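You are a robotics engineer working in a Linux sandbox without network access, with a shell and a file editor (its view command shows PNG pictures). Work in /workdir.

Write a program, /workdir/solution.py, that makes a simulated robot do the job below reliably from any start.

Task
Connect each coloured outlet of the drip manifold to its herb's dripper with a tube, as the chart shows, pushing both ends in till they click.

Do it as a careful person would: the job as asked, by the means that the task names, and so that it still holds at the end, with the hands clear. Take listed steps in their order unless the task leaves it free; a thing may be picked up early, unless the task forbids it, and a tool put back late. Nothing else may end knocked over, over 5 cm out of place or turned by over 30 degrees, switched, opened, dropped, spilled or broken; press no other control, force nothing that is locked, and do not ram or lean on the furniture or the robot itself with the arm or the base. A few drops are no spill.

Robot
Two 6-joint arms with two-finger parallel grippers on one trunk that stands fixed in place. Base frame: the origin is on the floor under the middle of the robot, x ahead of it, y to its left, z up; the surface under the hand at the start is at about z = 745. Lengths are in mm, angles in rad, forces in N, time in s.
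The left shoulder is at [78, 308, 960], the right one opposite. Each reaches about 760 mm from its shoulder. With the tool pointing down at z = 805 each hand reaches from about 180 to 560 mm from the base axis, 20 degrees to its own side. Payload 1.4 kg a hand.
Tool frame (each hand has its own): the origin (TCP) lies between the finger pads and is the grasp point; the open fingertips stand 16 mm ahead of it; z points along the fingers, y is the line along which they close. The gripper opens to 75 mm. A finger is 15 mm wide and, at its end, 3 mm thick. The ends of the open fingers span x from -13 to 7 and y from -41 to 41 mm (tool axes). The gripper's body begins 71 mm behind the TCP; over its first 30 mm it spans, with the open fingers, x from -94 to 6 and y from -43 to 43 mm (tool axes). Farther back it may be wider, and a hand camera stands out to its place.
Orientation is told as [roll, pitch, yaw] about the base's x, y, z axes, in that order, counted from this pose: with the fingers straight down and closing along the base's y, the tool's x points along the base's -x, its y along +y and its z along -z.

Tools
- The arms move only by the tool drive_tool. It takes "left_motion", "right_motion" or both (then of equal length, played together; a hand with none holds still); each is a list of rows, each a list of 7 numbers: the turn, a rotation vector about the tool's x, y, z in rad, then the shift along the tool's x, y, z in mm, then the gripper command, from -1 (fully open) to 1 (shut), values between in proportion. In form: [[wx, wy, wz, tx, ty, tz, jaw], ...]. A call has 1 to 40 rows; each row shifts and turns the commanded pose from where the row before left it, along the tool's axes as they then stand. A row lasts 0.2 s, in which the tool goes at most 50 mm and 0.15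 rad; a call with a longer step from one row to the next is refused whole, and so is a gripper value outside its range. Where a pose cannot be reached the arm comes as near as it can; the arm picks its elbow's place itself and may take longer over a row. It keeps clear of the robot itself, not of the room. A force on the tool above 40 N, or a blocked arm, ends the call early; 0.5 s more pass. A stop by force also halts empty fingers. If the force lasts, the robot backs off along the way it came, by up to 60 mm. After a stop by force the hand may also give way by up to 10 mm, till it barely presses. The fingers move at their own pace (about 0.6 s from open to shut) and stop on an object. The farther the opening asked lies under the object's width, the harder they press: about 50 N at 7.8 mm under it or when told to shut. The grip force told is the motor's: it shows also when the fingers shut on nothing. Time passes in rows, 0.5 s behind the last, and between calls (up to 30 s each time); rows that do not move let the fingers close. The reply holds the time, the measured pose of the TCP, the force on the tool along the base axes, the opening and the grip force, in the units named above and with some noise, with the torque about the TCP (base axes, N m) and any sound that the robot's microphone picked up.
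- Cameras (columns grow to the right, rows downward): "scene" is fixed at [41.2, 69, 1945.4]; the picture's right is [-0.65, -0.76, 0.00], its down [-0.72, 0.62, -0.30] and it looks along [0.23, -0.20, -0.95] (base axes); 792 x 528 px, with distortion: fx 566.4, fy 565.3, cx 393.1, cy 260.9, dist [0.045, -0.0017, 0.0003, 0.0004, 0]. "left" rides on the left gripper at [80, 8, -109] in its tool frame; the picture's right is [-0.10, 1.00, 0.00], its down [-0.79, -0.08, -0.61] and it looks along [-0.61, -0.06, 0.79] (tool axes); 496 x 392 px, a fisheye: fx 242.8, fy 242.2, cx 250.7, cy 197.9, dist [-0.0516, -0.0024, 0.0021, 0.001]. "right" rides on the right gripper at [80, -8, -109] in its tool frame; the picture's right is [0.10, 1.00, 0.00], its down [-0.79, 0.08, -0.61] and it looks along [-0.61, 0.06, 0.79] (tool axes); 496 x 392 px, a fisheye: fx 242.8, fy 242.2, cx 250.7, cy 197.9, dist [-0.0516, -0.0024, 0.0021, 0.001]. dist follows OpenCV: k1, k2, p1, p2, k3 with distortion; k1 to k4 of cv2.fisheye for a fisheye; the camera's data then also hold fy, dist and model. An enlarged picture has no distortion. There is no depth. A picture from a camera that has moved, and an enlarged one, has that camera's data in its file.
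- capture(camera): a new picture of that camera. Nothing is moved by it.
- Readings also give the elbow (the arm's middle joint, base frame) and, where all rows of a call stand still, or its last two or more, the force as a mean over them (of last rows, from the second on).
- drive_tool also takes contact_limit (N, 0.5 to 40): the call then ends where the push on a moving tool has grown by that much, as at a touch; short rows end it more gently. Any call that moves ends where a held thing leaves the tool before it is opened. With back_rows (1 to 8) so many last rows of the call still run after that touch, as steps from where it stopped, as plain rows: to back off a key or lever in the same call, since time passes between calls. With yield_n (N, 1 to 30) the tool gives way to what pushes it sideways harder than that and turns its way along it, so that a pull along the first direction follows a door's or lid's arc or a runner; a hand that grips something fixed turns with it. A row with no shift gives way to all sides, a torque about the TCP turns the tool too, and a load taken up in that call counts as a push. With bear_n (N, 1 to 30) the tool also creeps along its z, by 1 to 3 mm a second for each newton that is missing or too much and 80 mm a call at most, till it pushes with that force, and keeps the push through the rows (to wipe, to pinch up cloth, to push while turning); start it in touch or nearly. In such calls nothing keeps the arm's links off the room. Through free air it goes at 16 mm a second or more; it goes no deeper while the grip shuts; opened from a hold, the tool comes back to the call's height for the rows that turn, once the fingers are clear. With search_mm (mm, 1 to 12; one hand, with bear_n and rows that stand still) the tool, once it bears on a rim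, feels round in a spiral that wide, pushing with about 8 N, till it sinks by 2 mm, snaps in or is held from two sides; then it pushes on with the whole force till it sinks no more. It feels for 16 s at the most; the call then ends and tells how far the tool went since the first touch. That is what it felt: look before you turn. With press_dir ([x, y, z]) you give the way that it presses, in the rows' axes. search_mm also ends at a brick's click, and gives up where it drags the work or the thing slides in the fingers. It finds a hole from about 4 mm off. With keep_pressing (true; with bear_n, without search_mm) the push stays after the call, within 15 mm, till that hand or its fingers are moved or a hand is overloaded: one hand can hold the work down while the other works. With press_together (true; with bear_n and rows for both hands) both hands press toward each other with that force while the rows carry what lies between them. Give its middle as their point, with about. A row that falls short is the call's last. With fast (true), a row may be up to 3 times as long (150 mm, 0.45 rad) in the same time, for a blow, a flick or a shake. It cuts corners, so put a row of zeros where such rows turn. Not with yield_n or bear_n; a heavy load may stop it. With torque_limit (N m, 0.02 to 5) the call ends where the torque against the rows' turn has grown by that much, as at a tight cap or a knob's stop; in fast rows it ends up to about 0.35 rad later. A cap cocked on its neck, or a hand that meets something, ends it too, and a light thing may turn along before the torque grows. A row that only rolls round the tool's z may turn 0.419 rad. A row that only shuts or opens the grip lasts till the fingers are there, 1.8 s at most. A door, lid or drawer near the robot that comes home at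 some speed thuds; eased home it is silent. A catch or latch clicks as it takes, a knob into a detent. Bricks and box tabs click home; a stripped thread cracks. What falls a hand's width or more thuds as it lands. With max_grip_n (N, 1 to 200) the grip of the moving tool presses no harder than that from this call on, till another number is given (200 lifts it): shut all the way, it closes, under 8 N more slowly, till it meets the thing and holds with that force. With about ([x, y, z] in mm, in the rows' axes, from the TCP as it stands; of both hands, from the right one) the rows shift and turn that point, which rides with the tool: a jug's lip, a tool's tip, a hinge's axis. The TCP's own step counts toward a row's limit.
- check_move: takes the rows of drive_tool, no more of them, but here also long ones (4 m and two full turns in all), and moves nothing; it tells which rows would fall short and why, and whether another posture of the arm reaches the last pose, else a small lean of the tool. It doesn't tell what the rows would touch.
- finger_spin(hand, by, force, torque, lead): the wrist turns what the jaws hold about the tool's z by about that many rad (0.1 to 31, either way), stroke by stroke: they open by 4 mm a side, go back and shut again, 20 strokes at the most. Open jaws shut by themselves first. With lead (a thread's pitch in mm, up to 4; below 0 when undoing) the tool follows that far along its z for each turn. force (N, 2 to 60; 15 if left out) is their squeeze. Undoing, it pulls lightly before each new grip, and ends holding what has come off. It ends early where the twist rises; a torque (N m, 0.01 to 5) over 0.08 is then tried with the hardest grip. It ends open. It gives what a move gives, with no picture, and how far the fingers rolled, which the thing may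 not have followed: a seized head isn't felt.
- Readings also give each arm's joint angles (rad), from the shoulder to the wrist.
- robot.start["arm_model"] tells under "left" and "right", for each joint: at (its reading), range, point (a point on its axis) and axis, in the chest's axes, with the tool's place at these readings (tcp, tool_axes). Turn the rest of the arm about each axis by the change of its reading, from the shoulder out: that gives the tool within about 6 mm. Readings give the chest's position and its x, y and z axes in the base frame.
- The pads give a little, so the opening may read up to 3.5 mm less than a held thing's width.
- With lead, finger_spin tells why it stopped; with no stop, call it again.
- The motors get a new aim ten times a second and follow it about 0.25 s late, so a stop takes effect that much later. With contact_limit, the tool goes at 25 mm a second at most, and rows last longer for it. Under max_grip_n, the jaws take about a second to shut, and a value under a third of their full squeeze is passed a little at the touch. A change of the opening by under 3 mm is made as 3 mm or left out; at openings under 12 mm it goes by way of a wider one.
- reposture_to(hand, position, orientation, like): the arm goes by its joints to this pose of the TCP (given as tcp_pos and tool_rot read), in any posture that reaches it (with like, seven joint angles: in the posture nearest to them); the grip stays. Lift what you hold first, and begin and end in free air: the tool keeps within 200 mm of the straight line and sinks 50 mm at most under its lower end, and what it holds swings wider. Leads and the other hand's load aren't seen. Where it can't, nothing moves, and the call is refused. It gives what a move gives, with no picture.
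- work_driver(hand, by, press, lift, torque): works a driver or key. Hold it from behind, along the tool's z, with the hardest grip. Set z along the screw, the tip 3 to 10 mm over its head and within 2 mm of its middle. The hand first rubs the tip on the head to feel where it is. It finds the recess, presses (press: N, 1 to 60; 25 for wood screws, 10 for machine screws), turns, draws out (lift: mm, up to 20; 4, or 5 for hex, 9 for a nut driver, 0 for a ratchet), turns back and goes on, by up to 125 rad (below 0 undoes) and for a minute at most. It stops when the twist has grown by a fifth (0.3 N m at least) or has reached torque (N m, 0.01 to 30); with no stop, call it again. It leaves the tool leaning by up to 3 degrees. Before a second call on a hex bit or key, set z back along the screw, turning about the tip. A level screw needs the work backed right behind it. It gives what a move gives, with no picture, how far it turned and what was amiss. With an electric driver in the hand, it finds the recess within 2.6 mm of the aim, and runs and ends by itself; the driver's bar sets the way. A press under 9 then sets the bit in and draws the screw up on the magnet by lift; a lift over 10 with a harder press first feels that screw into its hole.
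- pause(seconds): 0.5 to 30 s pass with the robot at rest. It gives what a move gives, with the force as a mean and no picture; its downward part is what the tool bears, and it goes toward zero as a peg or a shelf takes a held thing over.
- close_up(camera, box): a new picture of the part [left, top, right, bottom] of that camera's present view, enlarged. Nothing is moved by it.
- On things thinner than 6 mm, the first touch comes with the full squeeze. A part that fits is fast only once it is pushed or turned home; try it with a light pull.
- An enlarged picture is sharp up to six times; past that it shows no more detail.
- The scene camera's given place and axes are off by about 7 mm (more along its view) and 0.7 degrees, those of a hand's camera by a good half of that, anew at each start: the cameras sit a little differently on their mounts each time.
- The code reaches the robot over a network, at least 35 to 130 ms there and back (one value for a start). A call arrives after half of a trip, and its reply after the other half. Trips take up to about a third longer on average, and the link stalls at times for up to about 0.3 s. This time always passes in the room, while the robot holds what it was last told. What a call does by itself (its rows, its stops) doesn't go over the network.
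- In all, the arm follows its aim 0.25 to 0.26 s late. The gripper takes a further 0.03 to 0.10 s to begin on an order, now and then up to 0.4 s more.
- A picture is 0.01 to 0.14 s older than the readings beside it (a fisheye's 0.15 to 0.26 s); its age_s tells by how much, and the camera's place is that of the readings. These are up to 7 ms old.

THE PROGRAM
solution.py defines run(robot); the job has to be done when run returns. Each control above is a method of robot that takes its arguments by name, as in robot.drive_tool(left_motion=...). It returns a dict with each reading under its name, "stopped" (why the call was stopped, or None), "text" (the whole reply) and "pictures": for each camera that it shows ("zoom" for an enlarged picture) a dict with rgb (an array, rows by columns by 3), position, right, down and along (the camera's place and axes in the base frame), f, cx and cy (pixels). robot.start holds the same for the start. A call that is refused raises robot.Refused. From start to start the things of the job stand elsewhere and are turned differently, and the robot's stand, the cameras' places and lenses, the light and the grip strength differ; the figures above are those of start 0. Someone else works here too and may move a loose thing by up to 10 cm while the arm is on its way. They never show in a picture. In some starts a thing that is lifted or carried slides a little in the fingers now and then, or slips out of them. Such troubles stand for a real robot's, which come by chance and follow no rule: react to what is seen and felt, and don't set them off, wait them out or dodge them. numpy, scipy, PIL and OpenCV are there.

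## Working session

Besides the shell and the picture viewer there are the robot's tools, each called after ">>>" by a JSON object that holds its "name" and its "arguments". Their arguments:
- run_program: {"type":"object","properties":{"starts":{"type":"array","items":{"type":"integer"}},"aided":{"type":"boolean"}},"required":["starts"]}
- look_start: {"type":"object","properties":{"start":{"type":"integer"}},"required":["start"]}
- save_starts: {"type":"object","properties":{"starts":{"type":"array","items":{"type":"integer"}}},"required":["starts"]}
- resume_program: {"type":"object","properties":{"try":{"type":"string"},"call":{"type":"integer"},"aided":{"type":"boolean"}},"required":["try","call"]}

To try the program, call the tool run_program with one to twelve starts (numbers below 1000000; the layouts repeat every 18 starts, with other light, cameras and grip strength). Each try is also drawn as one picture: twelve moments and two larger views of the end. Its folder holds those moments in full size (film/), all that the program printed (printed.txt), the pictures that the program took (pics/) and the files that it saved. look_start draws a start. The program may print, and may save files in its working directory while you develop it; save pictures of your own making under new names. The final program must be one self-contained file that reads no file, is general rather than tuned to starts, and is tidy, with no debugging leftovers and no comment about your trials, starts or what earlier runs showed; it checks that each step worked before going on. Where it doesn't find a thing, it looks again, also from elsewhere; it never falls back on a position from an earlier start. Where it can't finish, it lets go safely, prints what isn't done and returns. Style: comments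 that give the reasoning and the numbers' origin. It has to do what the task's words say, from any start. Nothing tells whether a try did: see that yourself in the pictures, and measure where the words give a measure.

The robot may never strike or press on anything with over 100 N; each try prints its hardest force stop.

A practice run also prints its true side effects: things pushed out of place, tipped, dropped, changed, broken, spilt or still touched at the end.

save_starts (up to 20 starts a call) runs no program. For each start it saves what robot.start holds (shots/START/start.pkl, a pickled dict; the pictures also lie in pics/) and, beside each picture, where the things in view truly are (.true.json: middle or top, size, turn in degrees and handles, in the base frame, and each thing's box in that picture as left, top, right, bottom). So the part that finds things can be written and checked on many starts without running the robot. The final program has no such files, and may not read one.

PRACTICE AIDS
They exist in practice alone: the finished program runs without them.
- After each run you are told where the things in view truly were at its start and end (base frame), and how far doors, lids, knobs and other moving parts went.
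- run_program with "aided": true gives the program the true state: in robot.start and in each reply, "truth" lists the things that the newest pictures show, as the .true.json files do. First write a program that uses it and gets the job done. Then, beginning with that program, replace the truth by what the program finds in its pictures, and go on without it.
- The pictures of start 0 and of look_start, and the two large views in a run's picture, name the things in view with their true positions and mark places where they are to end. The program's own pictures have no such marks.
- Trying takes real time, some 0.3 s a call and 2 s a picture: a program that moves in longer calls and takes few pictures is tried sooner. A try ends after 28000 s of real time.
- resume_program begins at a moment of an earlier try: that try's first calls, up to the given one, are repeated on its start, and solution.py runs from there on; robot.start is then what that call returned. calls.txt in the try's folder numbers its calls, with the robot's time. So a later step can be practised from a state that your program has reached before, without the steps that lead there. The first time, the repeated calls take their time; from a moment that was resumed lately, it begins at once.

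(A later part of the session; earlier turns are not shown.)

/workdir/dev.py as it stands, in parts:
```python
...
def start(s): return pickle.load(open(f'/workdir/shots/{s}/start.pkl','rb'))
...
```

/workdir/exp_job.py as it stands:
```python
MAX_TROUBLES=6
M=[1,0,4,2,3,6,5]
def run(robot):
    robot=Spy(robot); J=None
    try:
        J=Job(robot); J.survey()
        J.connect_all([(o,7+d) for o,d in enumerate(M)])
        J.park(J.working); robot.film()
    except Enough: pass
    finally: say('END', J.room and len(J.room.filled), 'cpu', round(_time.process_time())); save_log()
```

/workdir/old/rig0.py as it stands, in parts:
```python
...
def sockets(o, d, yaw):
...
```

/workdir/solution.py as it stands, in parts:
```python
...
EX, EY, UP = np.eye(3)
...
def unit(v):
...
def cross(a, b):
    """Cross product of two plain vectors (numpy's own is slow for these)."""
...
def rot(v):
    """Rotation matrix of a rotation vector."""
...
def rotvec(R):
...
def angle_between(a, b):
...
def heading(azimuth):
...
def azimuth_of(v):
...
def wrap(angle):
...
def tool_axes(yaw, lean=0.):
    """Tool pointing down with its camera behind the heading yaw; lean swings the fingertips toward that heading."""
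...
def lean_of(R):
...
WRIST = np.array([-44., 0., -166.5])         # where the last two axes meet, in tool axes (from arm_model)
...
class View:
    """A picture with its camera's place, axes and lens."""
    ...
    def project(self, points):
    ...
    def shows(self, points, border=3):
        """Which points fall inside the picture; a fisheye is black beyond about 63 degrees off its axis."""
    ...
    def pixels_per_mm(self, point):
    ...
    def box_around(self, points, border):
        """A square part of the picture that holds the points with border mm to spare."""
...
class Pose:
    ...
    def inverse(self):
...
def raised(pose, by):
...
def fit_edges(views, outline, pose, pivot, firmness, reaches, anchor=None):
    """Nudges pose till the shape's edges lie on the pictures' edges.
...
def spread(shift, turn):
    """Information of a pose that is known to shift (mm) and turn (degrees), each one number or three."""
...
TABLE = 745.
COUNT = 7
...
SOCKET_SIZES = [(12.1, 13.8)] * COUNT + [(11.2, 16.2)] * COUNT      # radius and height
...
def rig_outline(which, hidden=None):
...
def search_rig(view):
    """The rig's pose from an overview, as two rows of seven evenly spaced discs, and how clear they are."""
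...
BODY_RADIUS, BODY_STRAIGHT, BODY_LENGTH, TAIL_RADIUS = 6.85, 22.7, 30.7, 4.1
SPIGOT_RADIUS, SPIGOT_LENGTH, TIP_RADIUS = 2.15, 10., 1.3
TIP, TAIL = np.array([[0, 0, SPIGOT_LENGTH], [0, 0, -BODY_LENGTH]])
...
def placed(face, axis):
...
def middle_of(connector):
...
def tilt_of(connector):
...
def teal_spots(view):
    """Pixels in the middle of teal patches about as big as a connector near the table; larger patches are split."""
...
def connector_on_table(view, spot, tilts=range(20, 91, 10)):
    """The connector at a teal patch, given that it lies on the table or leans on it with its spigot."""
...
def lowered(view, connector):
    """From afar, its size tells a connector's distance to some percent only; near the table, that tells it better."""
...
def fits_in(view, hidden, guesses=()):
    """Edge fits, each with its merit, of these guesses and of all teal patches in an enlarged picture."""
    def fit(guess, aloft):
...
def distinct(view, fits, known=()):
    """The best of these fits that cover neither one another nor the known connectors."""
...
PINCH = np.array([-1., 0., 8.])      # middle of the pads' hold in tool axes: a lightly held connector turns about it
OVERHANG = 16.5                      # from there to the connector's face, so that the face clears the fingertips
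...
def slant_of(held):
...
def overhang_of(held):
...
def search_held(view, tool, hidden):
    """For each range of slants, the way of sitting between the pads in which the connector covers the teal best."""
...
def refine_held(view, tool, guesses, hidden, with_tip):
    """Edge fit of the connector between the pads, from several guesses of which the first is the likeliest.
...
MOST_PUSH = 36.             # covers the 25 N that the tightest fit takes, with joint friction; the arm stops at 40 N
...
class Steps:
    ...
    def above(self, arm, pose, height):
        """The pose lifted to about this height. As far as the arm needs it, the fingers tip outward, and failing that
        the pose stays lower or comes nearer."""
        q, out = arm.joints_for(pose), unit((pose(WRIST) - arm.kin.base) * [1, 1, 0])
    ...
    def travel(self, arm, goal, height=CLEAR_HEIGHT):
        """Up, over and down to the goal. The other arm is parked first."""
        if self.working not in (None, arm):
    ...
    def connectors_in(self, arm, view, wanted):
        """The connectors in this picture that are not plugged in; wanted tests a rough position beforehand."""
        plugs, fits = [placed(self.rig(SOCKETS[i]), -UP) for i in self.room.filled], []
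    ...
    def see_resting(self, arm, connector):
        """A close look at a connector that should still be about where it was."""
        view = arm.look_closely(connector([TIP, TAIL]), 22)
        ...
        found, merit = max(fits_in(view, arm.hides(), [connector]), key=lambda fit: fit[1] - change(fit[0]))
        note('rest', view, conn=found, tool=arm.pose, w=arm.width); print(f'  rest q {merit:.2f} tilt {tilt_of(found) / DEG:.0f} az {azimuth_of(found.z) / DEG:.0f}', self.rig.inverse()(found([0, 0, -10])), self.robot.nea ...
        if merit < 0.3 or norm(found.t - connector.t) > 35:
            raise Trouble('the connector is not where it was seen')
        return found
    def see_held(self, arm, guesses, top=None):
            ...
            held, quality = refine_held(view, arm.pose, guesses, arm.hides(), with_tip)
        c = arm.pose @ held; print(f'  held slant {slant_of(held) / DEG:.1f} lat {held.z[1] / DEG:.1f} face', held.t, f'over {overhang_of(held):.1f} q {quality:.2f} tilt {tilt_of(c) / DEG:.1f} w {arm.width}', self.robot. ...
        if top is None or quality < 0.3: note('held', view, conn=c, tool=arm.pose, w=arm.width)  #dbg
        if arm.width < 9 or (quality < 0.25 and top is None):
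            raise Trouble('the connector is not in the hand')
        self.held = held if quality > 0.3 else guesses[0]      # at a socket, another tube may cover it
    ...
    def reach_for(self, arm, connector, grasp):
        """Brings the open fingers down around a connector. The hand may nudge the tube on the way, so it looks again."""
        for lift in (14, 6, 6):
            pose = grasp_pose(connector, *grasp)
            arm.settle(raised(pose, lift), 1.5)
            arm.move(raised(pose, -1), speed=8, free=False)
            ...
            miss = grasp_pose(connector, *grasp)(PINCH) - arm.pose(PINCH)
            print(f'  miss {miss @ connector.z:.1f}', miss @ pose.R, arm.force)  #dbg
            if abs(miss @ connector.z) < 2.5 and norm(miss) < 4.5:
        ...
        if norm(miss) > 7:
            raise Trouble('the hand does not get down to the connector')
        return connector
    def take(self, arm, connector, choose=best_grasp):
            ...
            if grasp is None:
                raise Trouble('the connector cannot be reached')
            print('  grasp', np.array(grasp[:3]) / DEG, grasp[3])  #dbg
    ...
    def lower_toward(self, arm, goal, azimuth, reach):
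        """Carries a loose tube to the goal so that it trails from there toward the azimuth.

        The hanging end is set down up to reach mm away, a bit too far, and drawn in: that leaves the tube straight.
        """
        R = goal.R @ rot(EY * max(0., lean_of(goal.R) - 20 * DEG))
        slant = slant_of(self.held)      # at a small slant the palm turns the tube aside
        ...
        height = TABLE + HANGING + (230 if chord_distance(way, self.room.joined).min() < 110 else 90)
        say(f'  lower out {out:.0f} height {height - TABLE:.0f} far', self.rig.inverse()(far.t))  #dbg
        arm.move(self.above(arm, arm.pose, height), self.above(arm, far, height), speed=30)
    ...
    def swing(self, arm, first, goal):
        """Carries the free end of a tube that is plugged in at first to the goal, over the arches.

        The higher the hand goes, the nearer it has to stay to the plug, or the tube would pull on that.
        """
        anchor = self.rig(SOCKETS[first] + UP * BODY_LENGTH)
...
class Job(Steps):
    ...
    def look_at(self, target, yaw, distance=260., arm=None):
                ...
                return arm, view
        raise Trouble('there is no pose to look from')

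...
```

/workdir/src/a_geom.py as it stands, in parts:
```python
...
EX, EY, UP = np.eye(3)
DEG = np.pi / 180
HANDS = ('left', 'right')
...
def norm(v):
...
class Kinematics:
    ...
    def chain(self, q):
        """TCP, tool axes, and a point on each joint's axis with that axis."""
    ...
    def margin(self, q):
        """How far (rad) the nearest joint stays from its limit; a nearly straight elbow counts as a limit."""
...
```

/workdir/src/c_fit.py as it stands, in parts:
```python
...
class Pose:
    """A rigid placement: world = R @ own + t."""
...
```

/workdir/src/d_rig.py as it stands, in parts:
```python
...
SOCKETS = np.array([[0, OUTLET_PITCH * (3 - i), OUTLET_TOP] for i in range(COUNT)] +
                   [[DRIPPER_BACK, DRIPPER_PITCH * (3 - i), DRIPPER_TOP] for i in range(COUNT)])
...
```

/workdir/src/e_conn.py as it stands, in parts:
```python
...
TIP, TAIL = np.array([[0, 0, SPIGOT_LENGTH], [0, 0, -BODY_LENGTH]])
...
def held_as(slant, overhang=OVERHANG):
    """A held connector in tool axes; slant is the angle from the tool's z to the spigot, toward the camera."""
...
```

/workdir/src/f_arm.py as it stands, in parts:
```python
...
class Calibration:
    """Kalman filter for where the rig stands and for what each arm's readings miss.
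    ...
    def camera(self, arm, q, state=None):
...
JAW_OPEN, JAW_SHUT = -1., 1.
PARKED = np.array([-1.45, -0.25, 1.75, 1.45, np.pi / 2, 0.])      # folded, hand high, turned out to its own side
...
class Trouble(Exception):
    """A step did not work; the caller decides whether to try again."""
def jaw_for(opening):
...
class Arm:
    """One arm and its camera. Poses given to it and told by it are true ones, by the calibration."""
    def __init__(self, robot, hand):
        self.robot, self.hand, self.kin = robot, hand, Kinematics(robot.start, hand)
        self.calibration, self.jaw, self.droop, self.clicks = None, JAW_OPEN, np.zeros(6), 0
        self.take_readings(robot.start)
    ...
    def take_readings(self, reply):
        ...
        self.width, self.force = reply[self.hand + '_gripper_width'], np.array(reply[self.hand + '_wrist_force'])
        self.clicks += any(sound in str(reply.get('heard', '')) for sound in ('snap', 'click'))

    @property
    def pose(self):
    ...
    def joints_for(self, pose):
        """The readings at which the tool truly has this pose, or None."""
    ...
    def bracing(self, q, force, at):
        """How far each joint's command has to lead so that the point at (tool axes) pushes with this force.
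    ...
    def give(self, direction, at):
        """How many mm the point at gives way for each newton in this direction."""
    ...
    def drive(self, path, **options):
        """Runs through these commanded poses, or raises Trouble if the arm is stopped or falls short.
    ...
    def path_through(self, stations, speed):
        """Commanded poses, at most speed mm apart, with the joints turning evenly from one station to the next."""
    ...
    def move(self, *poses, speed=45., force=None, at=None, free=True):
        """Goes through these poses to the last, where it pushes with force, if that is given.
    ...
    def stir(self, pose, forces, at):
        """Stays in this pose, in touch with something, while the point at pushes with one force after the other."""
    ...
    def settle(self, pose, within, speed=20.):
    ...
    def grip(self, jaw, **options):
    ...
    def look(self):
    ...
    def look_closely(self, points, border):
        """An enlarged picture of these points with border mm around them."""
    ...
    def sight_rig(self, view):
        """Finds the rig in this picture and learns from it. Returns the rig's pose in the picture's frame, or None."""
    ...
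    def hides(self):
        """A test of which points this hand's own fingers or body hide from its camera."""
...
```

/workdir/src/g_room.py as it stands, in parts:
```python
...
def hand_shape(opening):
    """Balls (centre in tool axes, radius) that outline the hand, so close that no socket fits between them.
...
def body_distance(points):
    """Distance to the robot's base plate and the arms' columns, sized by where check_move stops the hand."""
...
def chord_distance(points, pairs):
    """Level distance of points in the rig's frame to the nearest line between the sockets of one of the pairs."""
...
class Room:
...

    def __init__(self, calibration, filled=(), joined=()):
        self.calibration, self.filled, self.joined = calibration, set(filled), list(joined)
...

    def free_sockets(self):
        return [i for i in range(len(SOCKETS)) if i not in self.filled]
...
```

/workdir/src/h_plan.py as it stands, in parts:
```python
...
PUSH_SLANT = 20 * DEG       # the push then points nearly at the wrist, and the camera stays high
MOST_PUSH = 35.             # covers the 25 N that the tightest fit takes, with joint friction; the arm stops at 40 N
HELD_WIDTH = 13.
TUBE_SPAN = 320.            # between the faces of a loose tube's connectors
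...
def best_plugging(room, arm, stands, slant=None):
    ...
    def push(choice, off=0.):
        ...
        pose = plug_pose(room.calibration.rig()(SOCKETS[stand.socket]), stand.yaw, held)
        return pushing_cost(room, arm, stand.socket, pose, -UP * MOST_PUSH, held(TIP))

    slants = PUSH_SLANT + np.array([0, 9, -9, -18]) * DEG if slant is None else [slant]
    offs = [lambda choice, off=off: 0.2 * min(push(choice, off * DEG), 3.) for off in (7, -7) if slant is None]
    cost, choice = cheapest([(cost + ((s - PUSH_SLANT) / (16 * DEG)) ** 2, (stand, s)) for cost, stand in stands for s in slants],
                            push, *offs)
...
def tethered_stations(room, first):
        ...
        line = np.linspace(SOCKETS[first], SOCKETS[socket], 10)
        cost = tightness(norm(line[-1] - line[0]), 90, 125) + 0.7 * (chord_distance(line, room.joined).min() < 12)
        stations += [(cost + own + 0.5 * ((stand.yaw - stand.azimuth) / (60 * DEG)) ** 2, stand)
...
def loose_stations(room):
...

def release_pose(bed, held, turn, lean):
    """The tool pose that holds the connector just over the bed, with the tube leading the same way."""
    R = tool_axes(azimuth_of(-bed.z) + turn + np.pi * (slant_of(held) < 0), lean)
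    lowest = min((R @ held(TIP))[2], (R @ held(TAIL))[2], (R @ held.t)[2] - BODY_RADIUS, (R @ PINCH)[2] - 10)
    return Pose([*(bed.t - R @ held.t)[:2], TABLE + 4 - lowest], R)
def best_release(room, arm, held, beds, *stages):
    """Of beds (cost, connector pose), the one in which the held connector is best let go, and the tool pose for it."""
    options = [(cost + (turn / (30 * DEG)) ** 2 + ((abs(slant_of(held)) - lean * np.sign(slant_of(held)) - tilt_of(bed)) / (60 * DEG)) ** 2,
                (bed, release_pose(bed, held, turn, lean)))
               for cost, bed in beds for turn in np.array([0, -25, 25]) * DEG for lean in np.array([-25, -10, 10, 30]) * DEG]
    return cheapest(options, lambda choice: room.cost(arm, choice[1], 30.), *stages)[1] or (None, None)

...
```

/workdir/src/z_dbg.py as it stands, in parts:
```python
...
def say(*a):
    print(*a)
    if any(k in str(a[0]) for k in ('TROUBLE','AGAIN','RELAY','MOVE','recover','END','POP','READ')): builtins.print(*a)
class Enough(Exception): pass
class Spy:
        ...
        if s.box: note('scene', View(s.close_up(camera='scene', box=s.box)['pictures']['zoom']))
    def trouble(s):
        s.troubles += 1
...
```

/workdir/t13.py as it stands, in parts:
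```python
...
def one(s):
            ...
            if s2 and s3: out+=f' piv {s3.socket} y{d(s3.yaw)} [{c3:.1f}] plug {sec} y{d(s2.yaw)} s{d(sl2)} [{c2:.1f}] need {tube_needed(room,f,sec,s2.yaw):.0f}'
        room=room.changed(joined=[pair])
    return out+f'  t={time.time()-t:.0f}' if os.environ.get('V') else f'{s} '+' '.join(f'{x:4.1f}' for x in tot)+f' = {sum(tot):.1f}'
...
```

```bash
cd /workdir; cat > t38.py <<'E'
exec(open('/workdir/t37.py').read().split("print(arms")[0])
a=arms[1]; k=int(sys.argv[2]); print(a.kin.base)
for sl in (20,5,-10):
  for y in range(-120,121,20):
    held=held_as(sl*DEG); pose=plug_pose(cal.rig()(SOCKETS[k]),y*DEG,held); q=a.joints_for(pose); o=''
    for qq in (q,q+a.bracing(q,-UP*MOST_PUSH,held(TIP))):
        c,rad=hand_shape(75.); tcp,Rr,j,_=a.kin.chain(qq); P=np.vstack([c@Rr.T+tcp,j[3]]); cl=body_distance(P)-np.r_[np.maximum(rad,0),40]; i=cl.argmin()
        o+=f' | m {a.kin.margin(qq)/DEG:.0f} body {cl.min():.0f} at {c[i] if i<len(c) else "pitch"} {P[i].round()}'
    print(sl,y,(q/DEG).round().astype(int),o)
E
python t38.py 14 5
```

```text
[  59.9 -299.9  960.1]
20 -120 [ 10  -3 147  50 105 132]  | m -14 body -5 at [-54.31 -52.38 -21.15] [ 164. -293.  858.] | m -14 body -16 at [-54.31 -52.38 -21.15] [ 147. -288.  838.]
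20 -100 [ 11  -6 149  45 109 113]  | m 5 body -0 at [-60.92 -54.7  -26.46] [ 168. -318.  866.] | m 5 body -19 at [-54.31 -52.38 -21.15] [ 143. -311.  840.]
20 -80 [ 12 -10 152  39 110  92]  | m 23 body -1 at [  7.   -64.04 -53.  ] [ 162. -267.  867.] | m 18 body -23 at [-26.3  -54.24 -25.4 ] [ 138. -304.  836.]
20 -60 [ 11 -15 155  33 109  70]  | m 20 body -4 at [  7.   -60.28 -39.2 ] [ 166. -294.  854.] | m 14 body -25 at [-26.3  -54.24 -25.4 ] [ 137. -324.  834.]
20 -40 [ 10 -18 158  28 105  49]  | m 17 body -1 at [  7.   -64.04 -53.  ] [ 167. -315.  867.] | m 11 body -22 at [-26.3  -54.24 -25.4 ] [ 141. -338.  831.]
20 -20 [  8 -21 160  24  99  27]  | m 15 body -6 at [  86.    0. -122.] [ 111. -241.  905.] | m 9 body -31 at [  86.    0. -122.] [  59. -247.  906.]
20 0 [  6 -22 161  22  92   6]  | m 14 body -38 at [  86.    0. -122.] [ 104. -284.  905.] | m 8 body -69 at [  86.    0. -122.] [  49. -289.  909.]
20 20 [  4 -22 161  22  84 -16]  | m 14 body -26 at [  86.    0. -122.] [ 111. -327.  905.] | m 8 body -53 at [  86.    0. -122.] [  58. -331.  908.]
20 40 [  1 -20 159  25  78 -37]  | m 16 body 7 at [  7.    64.04 -53.  ] [ 167. -253.  867.] | m 10 body -21 at [  7.    60.28 -39.2 ] [ 107. -260.  838.]
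20 60 [  0 -17 157  30  73 -59]  | m 18 body -1 at [  7.    60.28 -39.2 ] [ 166. -274.  854.] | m 13 body -24 at [-26.3   54.24 -25.4 ] [ 131. -254.  833.]
20 80 [ -1 -13 154  36  70 -80]  | m 21 body -4 at [  7.    60.28 -39.2 ] [ 166. -297.  854.] | m 16 body -24 at [-26.3   54.24 -25.4 ] [ 133. -271.  835.]
20 100 [  -1   -8  151   42   70 -102]  | m 16 body -0 at [-26.52  60.28 -39.2 ] [ 169. -287.  866.] | m 16 body -23 at [-47.69  50.06 -15.85] [ 140. -267.  832.]
20 120 [   0   -5  148   48   73 -122]  | m -4 body -3 at [-54.31  52.38 -21.15] [ 164. -275.  858.] | m -4 body -20 at [-54.31  52.38 -21.15] [ 143. -284.  839.]
5 -120 [ -3 -13 154  41  94 117]  | m 1 body -16 at [-60.92 -54.7  -26.46] [ 154. -306.  852.] | m 1 body -24 at [-26.3  -54.24 -25.4 ] [ 123. -286.  833.]
5 -100 [ -4 -11 153  39  95  96]  | m 22 body -5 at [-43.28 -60.28 -39.2 ] [ 164. -311.  863.] | m 17 body -25 at [-54.31 -52.38 -21.15] [ 127. -336.  834.]
5 -80 [ -4  -9 152  37  95  76]  | m 23 body -0 at [  7.   -60.28 -39.2 ] [ 168. -283.  859.] | m 19 body -22 at [ -9.65 -54.24 -25.4 ] [ 140. -310.  831.]
5 -60 [ -2  -8 150  35  94  57]  | m 25 body 1 at [  7.   -60.28 -39.2 ] [ 171. -304.  859.] | m 20 body -18 at [  7.   -54.24 -25.4 ] [ 145. -312.  829.]
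5 -40 [ -1  -6 149  34  93  39]  | m 26 body 12 at [  7.   -64.04 -53.  ] [ 178. -325.  873.] | m 21 body -11 at [  7.   -64.04 -53.  ] [ 153. -331.  857.]
5 -20 [  2  -5 148  33  92  22]  | m 27 body 8 at [  86.    0. -122.] [ 138. -250.  935.] | m 22 body -7 at [  86.    0. -122.] [ 120. -253.  918.]
5 0 [  5  -5 148  32  90   5]  | m 27 body -10 at [  86.    0. -122.] [ 132. -284.  935.] | m 23 body -27 at [  86.    0. -122.] [ 115. -286.  919.]
5 20 [  7  -5 148  32  89 -13]  | m 27 body -4 at [  86.    0. -122.] [ 138. -318.  935.] | m 23 body -20 at [  86.    0. -122.] [ 121. -319.  919.]
5 40 [ 10  -6 149  33  88 -30]  | m 26 body 19 at [  7.    60.28 -39.2 ] [ 182. -246.  859.] | m 22 body -7 at [  7.    60.28 -39.2 ] [ 156. -244.  842.]
5 60 [ 12  -7 150  34  86 -48]  | m 25 body 6 at [  7.    64.04 -53.  ] [ 168. -264.  873.] | m 21 body -16 at [  7.    54.24 -25.4 ] [ 147. -263.  828.]
5 80 [ 14  -9 151  36  85 -66]  | m 24 body -1 at [  7.    60.28 -39.2 ] [ 168. -286.  859.] | m 19 body -21 at [ -9.65  54.24 -25.4 ] [ 142. -265.  831.]
5 100 [ 15 -10 152  38  85 -85]  | m 23 body -0 at [-67.54  57.02 -31.77] [ 163. -232.  858.] | m 18 body -25 at [-54.31  52.38 -21.15] [ 128. -240.  834.]
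5 120 [  14  -12  154   40   85 -106]  | m 12 body -10 at [-67.54  57.02 -31.77] [ 149. -258.  858.] | m 12 body -24 at [-26.3   54.24 -25.4 ] [ 125. -290.  833.]
-10 -120 [-19 -16 160  34  80 101]  | m 15 body -19 at [-60.04 -60.28 -39.2 ] [ 144. -311.  849.] | m 10 body -24 at [-60.33 -64.04 -53.  ] [  87. -323.  854.]
-10 -100 [-19  -8 154  35  80  80]  | m 21 body -9 at [-80.77 -61.59 -42.38] [ 154. -359.  848.] | m 16 body -24 at [  7.   -60.28 -39.2 ] [ 134. -294.  835.]
-10 -80 [-17  -1 149  37  81  63]  | m 26 body 1 at [  7.   -60.28 -39.2 ] [ 170. -295.  861.] | m 23 body -16 at [  7.   -64.04 -53.  ] [ 152. -320.  849.]
-10 -60 [-13   4 143  40  83  47]  | m 32 body 9 at [  7.   -60.28 -39.2 ] [ 178. -314.  861.] | m 28 body 12 at [  7.   -64.04 -53.  ] [ 176. -340.  848.]
-10 -40 [ -8   8 139  42  85  32]  | m 36 body 25 at [  7.   -60.28 -39.2 ] [ 191. -330.  861.] | m 33 body 31 at [  86.    0. -122.] [ 186. -250.  912.]
-10 -20 [ -2  10 136  43  87  18]  | m 39 body 33 at [  86.    0. -122.] [ 171. -262.  956.] | m 36 body 27 at [  86.    0. -122.] [ 180. -266.  913.]
-10 0 [  4  11 135  44  89   4]  | m 40 body 24 at [  86.    0. -122.] [ 167. -284.  956.] | m 37 body 26 at [  86.    0. -122.] [ 179. -284.  913.]
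-10 20 [ 10  11 136  44  92 -10]  | m 39 body 27 at [  86.    0. -122.] [ 171. -306.  956.] | m 37 body 26 at [  86.    0. -122.] [ 181. -302.  913.]
-10 40 [ 15   9 138  43  94 -24]  | m 37 body 28 at [  7.    60.28 -39.2 ] [ 191. -238.  861.] | m 35 body 29 at [  86.    0. -122.] [ 188. -318.  912.]
-10 60 [ 21   6 141  41  96 -39]  | m 34 body 15 at [  7.    60.28 -39.2 ] [ 178. -254.  861.] | m 31 body 16 at [  7.    64.04 -53.  ] [ 179. -229.  847.]
-10 80 [ 26   2 146  39  98 -54]  | m 29 body 4 at [  7.    60.28 -39.2 ] [ 170. -273.  861.] | m 26 body -7 at [  7.    64.04 -53.  ] [ 156. -250.  848.]
-10 100 [ 29  -4 151  36  99 -71]  | m 24 body -9 at [-80.77  61.59 -42.38] [ 154. -209.  848.] | m 20 body -23 at [ -9.76  60.28 -39.2 ] [ 138. -260.  836.]
-10 120 [ 31 -11 157  35 100 -89]  | m 18 body -19 at [-67.54  57.02 -31.77] [ 144. -250.  840.] | m 13 body -25 at [  7.    60.28 -39.2 ] [ 129. -306.  834.]
```

```bash
cd /workdir; python - <<'E'
p='src/h_plan.py'; s=open(p).read()
s=s.replace("pose, -UP * MOST_PUSH, held(TIP))","pose, -UP * PUSHES[-2], held(TIP))")
s=s.replace("MOST_PUSH = 35.             # covers the 25 N that the tightest fit takes, with joint friction; the arm stops at 40 N\n","PUSHES = (15., 22., 29., 35.)      # the tightest fit takes about 25 N, friction some more; the arm stops at 40 N\n")
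s=s.replace("np.array([0, 9, -9, -18]) * DEG","np.array([0, 8, -9, -18, -28]) * DEG").replace("((s - PUSH_SLANT) / (16 * DEG)) ** 2","((s - PUSH_SLANT) / (19 * DEG)) ** 2")
s=s.replace("cost = tightness(norm(line[-1] - line[0]), 90, 125) +","cost = 2.5 * tightness(norm(line[-1] - line[0]), 60, 125) +")
open(p,'w').write(s)
E
export OMP_NUM_THREADS=1 OPENBLAS_NUM_THREADS=1; V=1 python t13.py 3421506 14 11; for o in 3421506 3420615; do python t13.py $o 0 2 3 5 6 7 9 11 13 14; done
```

```text
14 (230, -172)
   3: 7.4 (7.9) r piv 7 y80 a80 [0.0] plug 9 y110 a110 s20 [0.0] -> l L110 g1.8 piv 7 y-90 [0.0] plug 3 y-75 s11 [4.7] need 234
   4: 9.1 (9.1) r piv 7 y100 a100 [0.0] plug 10 y-80 a-80 s11 [1.0] -> r L-80 ginf piv 12 y90 [0.0] plug 4 y-12 s2 [1.1] need 131
   2: 5.1 (16.8) r piv 7 y100 a100 [0.0] plug 11 y-100 a-115 s11 [0.8] -> r L-110 g0.8 piv 13 y70 [0.1] plug 2 y-1 s11 [1.5] need 178
   1: 3.0 (5.0) r piv 7 y100 a100 [0.0] plug 1 y50 a85 s2 [2.0] -> l L73 g0.2 piv 7 y-134 [0.0] plug 7 y-134 s20 [0.0] need 127
   5: 4.6 (inf) r piv 13 y-100 a-100 [0.0] plug 13 y-120 a-125 s20 [0.1] -> r L-123 g0.4 piv 12 y-110 [2.5] plug 5 y-26 s2 [1.6] need 132
   0: 10.0 (11.9) r piv 0 y20 a60 [3.8] plug 0 y30 a70 s2 [2.2] -> l L56 g0.1 piv 8 y-151 [2.0] plug 8 y-151 s20 [0.9] need 125
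   6: 19.3 (inf) r piv 12 y-40 a-25 [4.6] plug 6 y-40 a-65 s2 [2.9] -> r L-56 ginf piv 12 y-109 [3.1] plug 12 y-109 s20 [1.3] need 152  t=10
11 (230, -104)
   3: 6.7 (7.4) r piv 7 y80 a80 [0.0] plug 9 y110 a110 s20 [0.0] -> l L110 g1.8 piv 7 y-90 [0.0] plug 3 y-65 s2 [3.5] need 221
   4: 8.0 (9.2) l piv 7 y60 a65 [0.0] plug 4 y-80 a-85 s11 [2.7] -> r L-83 g1.3 piv 12 y99 [0.3] plug 10 y138 s20 [1.1] need 173
   2: 4.8 (6.3) l piv 7 y60 a65 [0.0] plug 11 y-110 a-115 s28 [1.2] -> r L-113 g0.6 piv 13 y90 [0.0] plug 2 y-1 s11 [1.5] need 178
   1: 2.0 (2.9) r piv 7 y100 a100 [0.0] plug 7 y100 a100 s20 [0.0] -> l L100 g0.0 piv 0 y7 [0.5] plug 1 y-4 s11 [1.5] need 166
   5: 4.0 (15.0) r piv 13 y-60 a-65 [0.1] plug 13 y-100 a-115 s20 [0.0] -> r L-110 g0.5 piv 5 y-6 [1.8] plug 5 y-6 s11 [1.5] need 153
   0: 10.1 (10.5) r piv 0 y20 a60 [3.8] plug 0 y60 a75 s2 [2.9] -> l L70 g0.0 piv 8 y-131 [2.2] plug 8 y-141 s20 [1.0] need 139
   6: 18.6 (20.3) r piv 12 y-40 a-25 [4.6] plug 6 y-30 a-95 s2 [2.7] -> r L-72 g2.5 piv 12 y111 [3.2] plug 12 y111 s20 [1.3] need 180  t=11
0  5.4  4.4  3.3  0.5  0.8  5.1  8.3 = 27.8
2  2.0  2.1  3.7  0.3  0.3  6.2  6.1 = 20.8
3  2.9  3.3  3.0  0.1  0.4  5.9  7.4 = 23.0
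5  5.6  6.0  3.8  1.2  1.4  5.5  9.5 = 32.9
6  1.9  3.4  3.9  0.2  0.4  6.6  5.7 = 22.1
7  5.6  5.6  3.3  0.6  0.9  5.9  8.6 = 30.5
9  4.5  3.0  4.6  0.6  0.6  5.0  8.9 = 27.3
11  6.7  8.0  4.8  2.0  4.0 10.1 18.6 = 54.3
13  2.1  4.1  3.5  0.4  0.4  7.7  4.9 = 23.1
14  7.4  9.1  5.1  3.0  4.6 10.0 19.3 = 58.5
0  5.4  4.4  3.3  0.6  0.9  4.3  3.5 = 22.4
2  2.0  2.1  3.7  1.2  1.4  4.5  4.6 = 19.6
3  2.9  3.3  3.0  0.2  0.5  2.6  2.7 = 15.2
5  5.6  6.0  3.8  0.9  1.1  5.4  4.4 = 27.1
6  1.9  3.4  3.9  1.1  0.8  3.2  4.7 = 19.0
7  5.6  5.6  3.3  0.7  0.6  4.5  4.0 = 24.2
9  4.5  3.0  4.6  0.6  1.4  3.6  2.9 = 20.6
11  6.7  8.0  4.8  0.9  4.3  4.6  6.7 = 36.0
13  2.1  4.1  3.5  0.7  0.4  2.7  4.1 = 17.5
14  7.4  9.1  5.1  1.7  4.0  6.6 20.0 = 53.9
```

```bash
cd /workdir; cat > t39.py <<'E'
exec(open('/workdir/t13.py').read().split("ORDER=")[0])
import heapq
def one(s):
    r=R(); r.start=start(s); arms=[Arm(r,h) for h in HANDS]; cal=Calibration(Pose([*RIG[s],745])); t=time.time()
    for a in arms: a.calibration=cal
    @functools.lru_cache(None)
    def cost(o,done):
        room=Room(cal).changed(joined=[(d,7+M[d]) for d in done]); pair=(o,7+M[o])
        stands=sum([starting_stands(room,f,landing_costs(room.changed([f]),arms,f,sum(pair)-f)) for f in pair],[]); LS=loose_stations(room)
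        return min(min(best_plugging(room,a,stands)[0]+best_pivoting(room,a,LS,76*DEG,PUSH_SLANT)[0] for a in arms),40)
    # beam search, costs only grow with more arches: use the empty-room cost as the estimate of the rest
    base=[cost(o,frozenset()) for o in range(7)]
    beam={frozenset():(0,[])}
    for k in range(7):
        new={}
        for done,(c,path) in beam.items():
            for o in set(range(7))-done:
                x=cost(o,done); key=done|{o}
                if key not in new or c+x<new[key][0]: new[key]=(c+x,path+[(o,round(x,1))])
        rest=lambda d:sum(cost(o,d) for o in set(range(7))-d)
        keys=sorted(new,key=lambda d:new[d][0]+sum(base[o] for o in set(range(7))-d))[:7]
        keys=sorted(keys,key=lambda d:new[d][0]+rest(d))[:4]
        beam={d:new[d] for d in keys}
    c,p=list(beam.values())[0]
    return f'{s} base {np.round(base,1)} best {c:.1f} {[(o,float(x)) for o,x in p]} t={time.time()-t:.0f}'
with Pool(2) as P:
    for o in P.map(one,list(map(int,sys.argv[1:])),1): print(o)
E
export OMP_NUM_THREADS=1 OPENBLAS_NUM_THREADS=1; V=1 python t13.py 3420615 2 7 | grep -v "^   [342]"; python t39.py 14 11 7 2
```

```text
2 (338, -2)
   0: 1.2 (1.6) l piv 0 y40 a40 [0.0] plug 8 y90 a95 s2 [1.0] -> l L93 g0.0 piv 0 y-11 [0.1] plug 0 y-1 s20 [0.1] need 90
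   6: 1.4 (1.4) l piv 6 y-80 a-80 [0.0] plug 6 y-80 a-100 s28 [0.2] -> r L-93 g0.1 piv 13 y113 [0.5] plug 12 y121 s20 [0.4] need 166
   1: 4.5 (14.7) l piv 7 y0 a65 [2.1] plug 7 y90 a105 s20 [0.3] -> l L100 g0.1 piv 1 y46 [1.4] plug 1 y56 s20 [0.5] need 125
   5: 4.6 (inf) r piv 13 y0 a-65 [2.1] plug 13 y-90 a-105 s20 [0.3] -> r L-100 g0.1 piv 5 y-46 [1.4] plug 5 y-56 s20 [0.6] need 125  t=8
7 (280, -248)
   0: 0.7 (2.0) r piv 6 y-80 a-80 [0.0] plug 8 y110 a110 s20 [0.0] -> l L110 g0.0 piv 0 y-11 [0.4] plug 0 y-71 s20 [0.3] need 152
   6: 0.6 (inf) r piv 6 y-80 a-80 [0.0] plug 12 y-110 a-120 s20 [0.0] -> r L-116 g0.3 piv 6 y31 [0.1] plug 6 y31 s20 [0.1] need 100
   1: 4.5 (8.9) r piv 7 y100 a100 [0.2] plug 7 y100 a100 s20 [0.2] -> l L100 g0.0 piv 1 y26 [2.1] plug 1 y46 s11 [2.0] need 127
   5: 4.0 (inf) r piv 13 y-100 a-100 [0.2] plug 13 y-120 a-125 s20 [0.2] -> r L-123 g0.3 piv 5 y-46 [2.1] plug 5 y-66 s11 [1.2] need 132  t=9
14 base [1.6 2.9 3.7 7.4 8.1 2.1 2.3] best 45.6 [(4, 8.1), (0, 1.6), (2, 4.0), (6, 4.0), (5, 7.3), (3, 14.1), (1, 6.6)] t=192
11 base [0.8 1.5 3.4 6.7 5.5 1.7 2.5] best 39.8 [(4, 5.5), (0, 0.8), (2, 4.2), (6, 4.3), (5, 6.6), (3, 13.8), (1, 4.6)] t=202
7 base [0.7 0.1 2.1 5.6 3.1 0.5 0.5] best 28.1 [(4, 3.1), (0, 0.7), (2, 2.5), (6, 0.6), (1, 3.8), (3, 13.5), (5, 4.0)] t=164
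2 base [0.3 0.3 2.  2.  0.8 0.3 0.3] best 23.3 [(0, 0.3), (4, 0.8), (2, 2.9), (1, 2.4), (5, 0.3), (3, 10.4), (6, 6.1)] t=153
```

```bash
cd /workdir; python - <<'E'
p='src/g_room.py'; s=open(p).read()
a=s.index("    def __init__(self, calibration, filled=()"); b=s.index("    def free_sockets")
s=s[:a]+'''    def __init__(self, calibration, pairs=(), filled=()):
        self.calibration, self.pairs, self.filled = calibration, list(pairs), set(filled)
        self.failures = []      # tool poses in which something has just gone wrong

    @property
    def joined(self):
        return [pair for pair in self.pairs if self.filled.issuperset(pair)]

    def changed(self, filled=(), emptied=()):
        """The room as it will be with these sockets filled and these emptied."""
        return Room(self.calibration, self.pairs, self.filled.union(filled) - set(emptied))

'''+s[b:]
open(p,'w').write(s)
p='src/h_plan.py'; s=open(p).read()
s=s.replace('''def release_pose(bed, held, turn, lean):
    """The tool pose that holds the connector just over the bed, with the tube leading the same way."""
    R = tool_axes(azimuth_of(-bed.z) + turn + np.pi * (slant_of(held) < 0), lean)
''','''def leaving_slant(held):
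    """The slant with which the tube leaves the hand: where the connector's is small, the palm turns it aside."""
    slant = slant_of(held)
    return slant if slant < -25 * DEG else max(slant, 55 * DEG)


def release_pose(bed, held, turn, lean):
    """The tool pose that holds the connector just over the bed, with the tube leading the same way."""
    R = tool_axes(azimuth_of(-bed.z) + turn + np.pi * (leaving_slant(held) < 0), lean)
''')
s=s.replace('''    options = [(cost + (turn / (30 * DEG)) ** 2 + ((abs(slant_of(held)) - lean * np.sign(slant_of(held)) - tilt_of(bed)) / (60 * DEG)) ** 2,
                (bed, release_pose(bed, held, turn, lean)))
               for cost, bed in beds for turn in np.array([0, -25, 25]) * DEG for lean in np.array([-25, -10, 10, 30]) * DEG]
''','''    options = [(cost + (turn / (30 * DEG)) ** 2 + ((abs(slant_of(held) - lean) - tilt_of(bed)) / (50 * DEG)) ** 2,
                (bed, release_pose(bed, held, turn, lean)))
               for (cost, bed), turn, lean in itertools.product(beds, np.array([0, -25, 25, -50, 50]) * DEG,
                                                                np.array([-25, -10, 10, 30]) * DEG)]
''')
s=s.replace('''def leaving_slant(held):''','''def starting_cost(room, arm, stands):
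    """What it costs this arm to pivot a loose tube's connector, to plug it in one of these stands, and all the rest."""
    return best_plugging(room, arm, stands)[0] + best_pivoting(room, arm, loose_stations(room), GRASP_SLANT, PUSH_SLANT)[0]


def leaving_slant(held):''')
open(p,'w').write(s)
p='src/f_arm.py'; s=open(p).read()
s=s.replace("self.calibration, self.jaw, self.droop, self.clicks = None, JAW_OPEN, np.zeros(6), 0","self.calibration, self.jaw, self.droop, self.clicks, self.pops = None, JAW_OPEN, np.zeros(6), 0, 0")
s=s.replace("for sound in ('snap', 'click'))\n","for sound in ('snap', 'click'))\n        self.pops += 'pop' in str(reply.get('heard', ''))\n")
open(p,'w').write(s)
p='t13.py'; s=open(p).read()
s=s.replace("room=Room(cal)","room=Room(cal,[(o,7+d) for o,d in enumerate(M)])").replace("room.changed(joined=[pair])","room.changed(pair)")
open(p,'w').write(s)
E
cat > src/i_steps.py <<'E'


# ---------------------------------------------------------------- travelling, looking and taking

CLEAR_HEIGHT = TABLE + 250      # over the arches of plugged tubes


class Handling:
    """Travelling, looking, and taking and putting down connectors."""

    def __init__(self, robot):
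        self.robot, self.arms = robot, [Arm(robot, hand) for hand in HANDS]
        self.room, self.working = None, None
        self.held = None         # the connector in the working hand, in tool axes
        self.attempt = None      # the tool pose that is to be avoided for a while if the present step fails

    @property
    def rig(self):
        return self.room.calibration.rig()

    def note_failure(self):
        self.room.failures += [self.attempt] if self.attempt else []
        self.attempt = None

    def above(self, arm, pose, height):
        """The pose lifted to about this height. As far as the arm needs it, the fingers tip outward, and failing that
        the pose stays lower or comes nearer."""
        q, out = arm.joints_for(pose), unit((pose(WRIST) - arm.kin.base) * [1, 1, 0])
        least = 0.06 if q is None else np.clip(arm.kin.margin(q) - 0.01, 0.02, 0.06)
        options = itertools.product(np.arange(0, 73, 6) * DEG, range(0, 181, 30), (0, 30, 60, 100, -30))
        for tip, lower, nearer in sorted(options, key=lambda o: o[0] / (65 * DEG) + o[1] / 30 + abs(o[2]) / 28):
            high = Pose([*(pose.t - nearer * out)[:2], max(height - lower, pose.t[2])], rot(cross(out, UP) * tip) @ pose.R)
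            if arm.margin(high) > least and self.room.posture_cost(arm, arm.joints_for(high)) < 1.5:
                return high
        return pose

    def lift(self, arm, by):
        arm.move(self.above(arm, arm.pose, arm.pose.t[2] + by), speed=15, free=False)

    def travel(self, arm, goal, height=CLEAR_HEIGHT):
        """Up, over and down to the goal. The other arm is parked first."""
        if self.working not in (None, arm):
            self.park(self.working)
        self.working = arm
        near = norm((goal.t - arm.pose.t)[:2]) < 60 and norm(rotvec(goal.R.T @ arm.pose.R)) < 0.8
        arm.move(*([] if near else [self.above(arm, arm.pose, height), self.above(arm, goal, height)]), goal)

    def park(self, arm):
        arm.move(self.above(arm, arm.pose, CLEAR_HEIGHT), Pose(*arm.kin.pose(PARKED)))
        self.working = None

    def look_at(self, target, yaw, distance=260., arm=None):
        """A picture of this place from near this yaw, with the calibration refreshed by it, and the arm that took it."""
        likeliest = arm or self.arms[int(target[1] < 0)]
        poses = []
        for turn, lean in itertools.product(np.arange(-100, 101, 20) * DEG, np.arange(-20, 41, 10) * DEG):
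            R = tool_axes(yaw + turn, lean)      # the target shows beside the fingers
            poses.append(((turn / (60 * DEG)) ** 2 + ((lean + 10 * DEG) / (35 * DEG)) ** 2,
                          Pose(target - R @ (likeliest.mount.t + distance * unit([-0.2, 0, 1])), R)))
        for arm in sorted(self.arms, key=lambda other: other is not likeliest):
            in_view = lambda pose: 3 * (body_distance(np.linspace(pose(arm.mount.t), target, 24)).min() < 5)
            pose = cheapest(poses, lambda pose: self.room.cost(arm, pose, 50.), in_view)[1]
            if pose:
                arm.jaw = JAW_OPEN
                self.travel(arm, pose)
                view = arm.look()
                r = arm.sight_rig(view)
                note('zone', view, rig=r)  #dbg
                return arm, view
        raise Trouble('there is no pose to look from')

    def connectors_in(self, arm, view, wanted):
        """The connectors in this picture that are not plugged in; wanted tests a rough position beforehand."""
        plugs, fits = [placed(self.rig(SOCKETS[i]), -UP) for i in self.room.filled], []
        for spot in teal_spots(view):
            at_spot = lambda c: norm(view.project(middle_of(c)) - spot) < 7 * view.pixels_per_mm(c.t)
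            if any(map(at_spot, plugs + distinct(view, fits))):
                continue
            connector, merit = connector_on_table(view, spot)
            if wanted(connector.t) and merit > 0.15:
                zoom = arm.look_closely(middle_of(connector), 45)
                new = [(c, merit) for c, merit in fits_in(zoom, arm.hides()) if merit > 0.45 and zoom.shows(c([TIP, TAIL])).all()]
                fits += [(lowered(view, c) if is_clear(self.room, c) else c, merit) for c, merit in new]
                note('zoom', zoom, conns=distinct(zoom, new))  #dbg
        return distinct(view, fits, plugs)

    def see_resting(self, arm, connector):
        """A close look at a connector that should still be about where it was."""
        view = arm.look_closely(connector([TIP, TAIL]), 22)
        change = lambda c: norm(c.t - connector.t) / 100 + angle_between(c.z, connector.z) / 3
        found, merit = max(fits_in(view, arm.hides(), [connector]), key=lambda fit: fit[1] - change(fit[0]))
        note('rest', view, conn=found, tool=arm.pose, w=arm.width); print(f'  rest q {merit:.2f} tilt {tilt_of(found) / DEG:.0f} az {azimuth_of(found.z) / DEG:.0f}', self.rig.inverse()(found([0, 0, -10])), self.robot.near(found.t))  #dbg
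        is_plug = any(norm(found.t - self.rig(SOCKETS[i])) < 12 and tilt_of(found) < 25 * DEG for i in self.room.filled)
        if merit < 0.3 or norm(found.t - connector.t) > 45 or is_plug:
            raise Trouble('the connector is not where it was seen')
        return found

    def see_held(self, arm, guesses, top=None):
        """Looks how the connector sits in the hand. Returns the picture, which also shows a socket's top if given."""
        if arm.width < 9:
            raise Trouble('the connector is not in the hand')
        points = (arm.pose @ guesses[0])([TIP, TAIL])
        view = arm.look_closely(points if top is None else np.vstack([points, top, top - UP * 14]), 9)
        # A socket's hole looks just like the tip, so the tip counts only while it is seen well beside that.
        with_tip = top is None or angle_between(points[0] - view.position, top - view.position) > 3.5 * DEG
        held, quality = refine_held(view, arm.pose, guesses, arm.hides(), with_tip)
        if quality < 0.6:
            guesses = guesses + search_held(view, arm.pose, arm.hides())
            held, quality = refine_held(view, arm.pose, guesses, arm.hides(), with_tip)
        c = arm.pose @ held; print(f'  held slant {slant_of(held) / DEG:.1f} lat {held.z[1] / DEG:.1f} face', held.t, f'over {overhang_of(held):.1f} q {quality:.2f} tilt {tilt_of(c) / DEG:.1f} w {arm.width}', self.robot.near(c.t))  #dbg
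        if top is None or quality < 0.3: note('held', view, conn=c, tool=arm.pose, w=arm.width)  #dbg
        if quality < 0.25 and top is None:
            raise Trouble('the connector cannot be seen in the hand')
        self.held = held if quality > 0.3 else guesses[0]      # at a socket, another tube may cover it
        return view

    def reach_for(self, arm, connector, grasp):
        """Brings the open fingers down around a connector. The hand may nudge the tube on the way, so it looks again.

        A connector that lies flat is only held well if the fingertips press on the table.
        """
        for lift in (12, 5, 5):
            pose = grasp_pose(connector, grasp)
            arm.settle(raised(pose, lift), 1.5)
            arm.move(raised(pose, -0.5), speed=8, free=False, force=-UP * 3. * (shallowness(connector, grasp) > 0.1), at=PINCH)
            connector = self.see_resting(arm, connector)
            miss = grasp_pose(connector, grasp)(PINCH) - arm.pose(PINCH)
            print(f'  miss {miss @ connector.z:.1f}', miss @ pose.R, arm.force)  #dbg
            if abs(miss @ connector.z) < 2 + 6 * (grasp.back > BODY_LENGTH) and norm(miss) < 4.5 + grasp.back / 16:
                break
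        if norm(miss) > 8 + grasp.back / 16:
            raise Trouble('the hand does not get down to the connector')
        return connector

    def take(self, arm, connector, for_plugging=True):
        """Picks up a connector that was seen a moment ago; unless it is for plugging, any hold will do."""
        grasp = None
        for height in (60., 22.):
            grasp = (best_grasp if for_plugging else any_grasp)(self.room, arm, connector)[1] or grasp
            if grasp is None:
                raise Trouble('the connector cannot be reached')
            h = Pose(0 * UP, grasp.R).inverse() @ connector; print(f'  grasp slant {slant_of(h) / DEG:.0f} twist {h.z[1] / DEG:.0f} roll {grasp.R[2, 1] / DEG:.0f} lean {lean_of(grasp.R) / DEG:.0f} open {grasp.opening:.0f} back {grasp.back:.0f}')  #dbg
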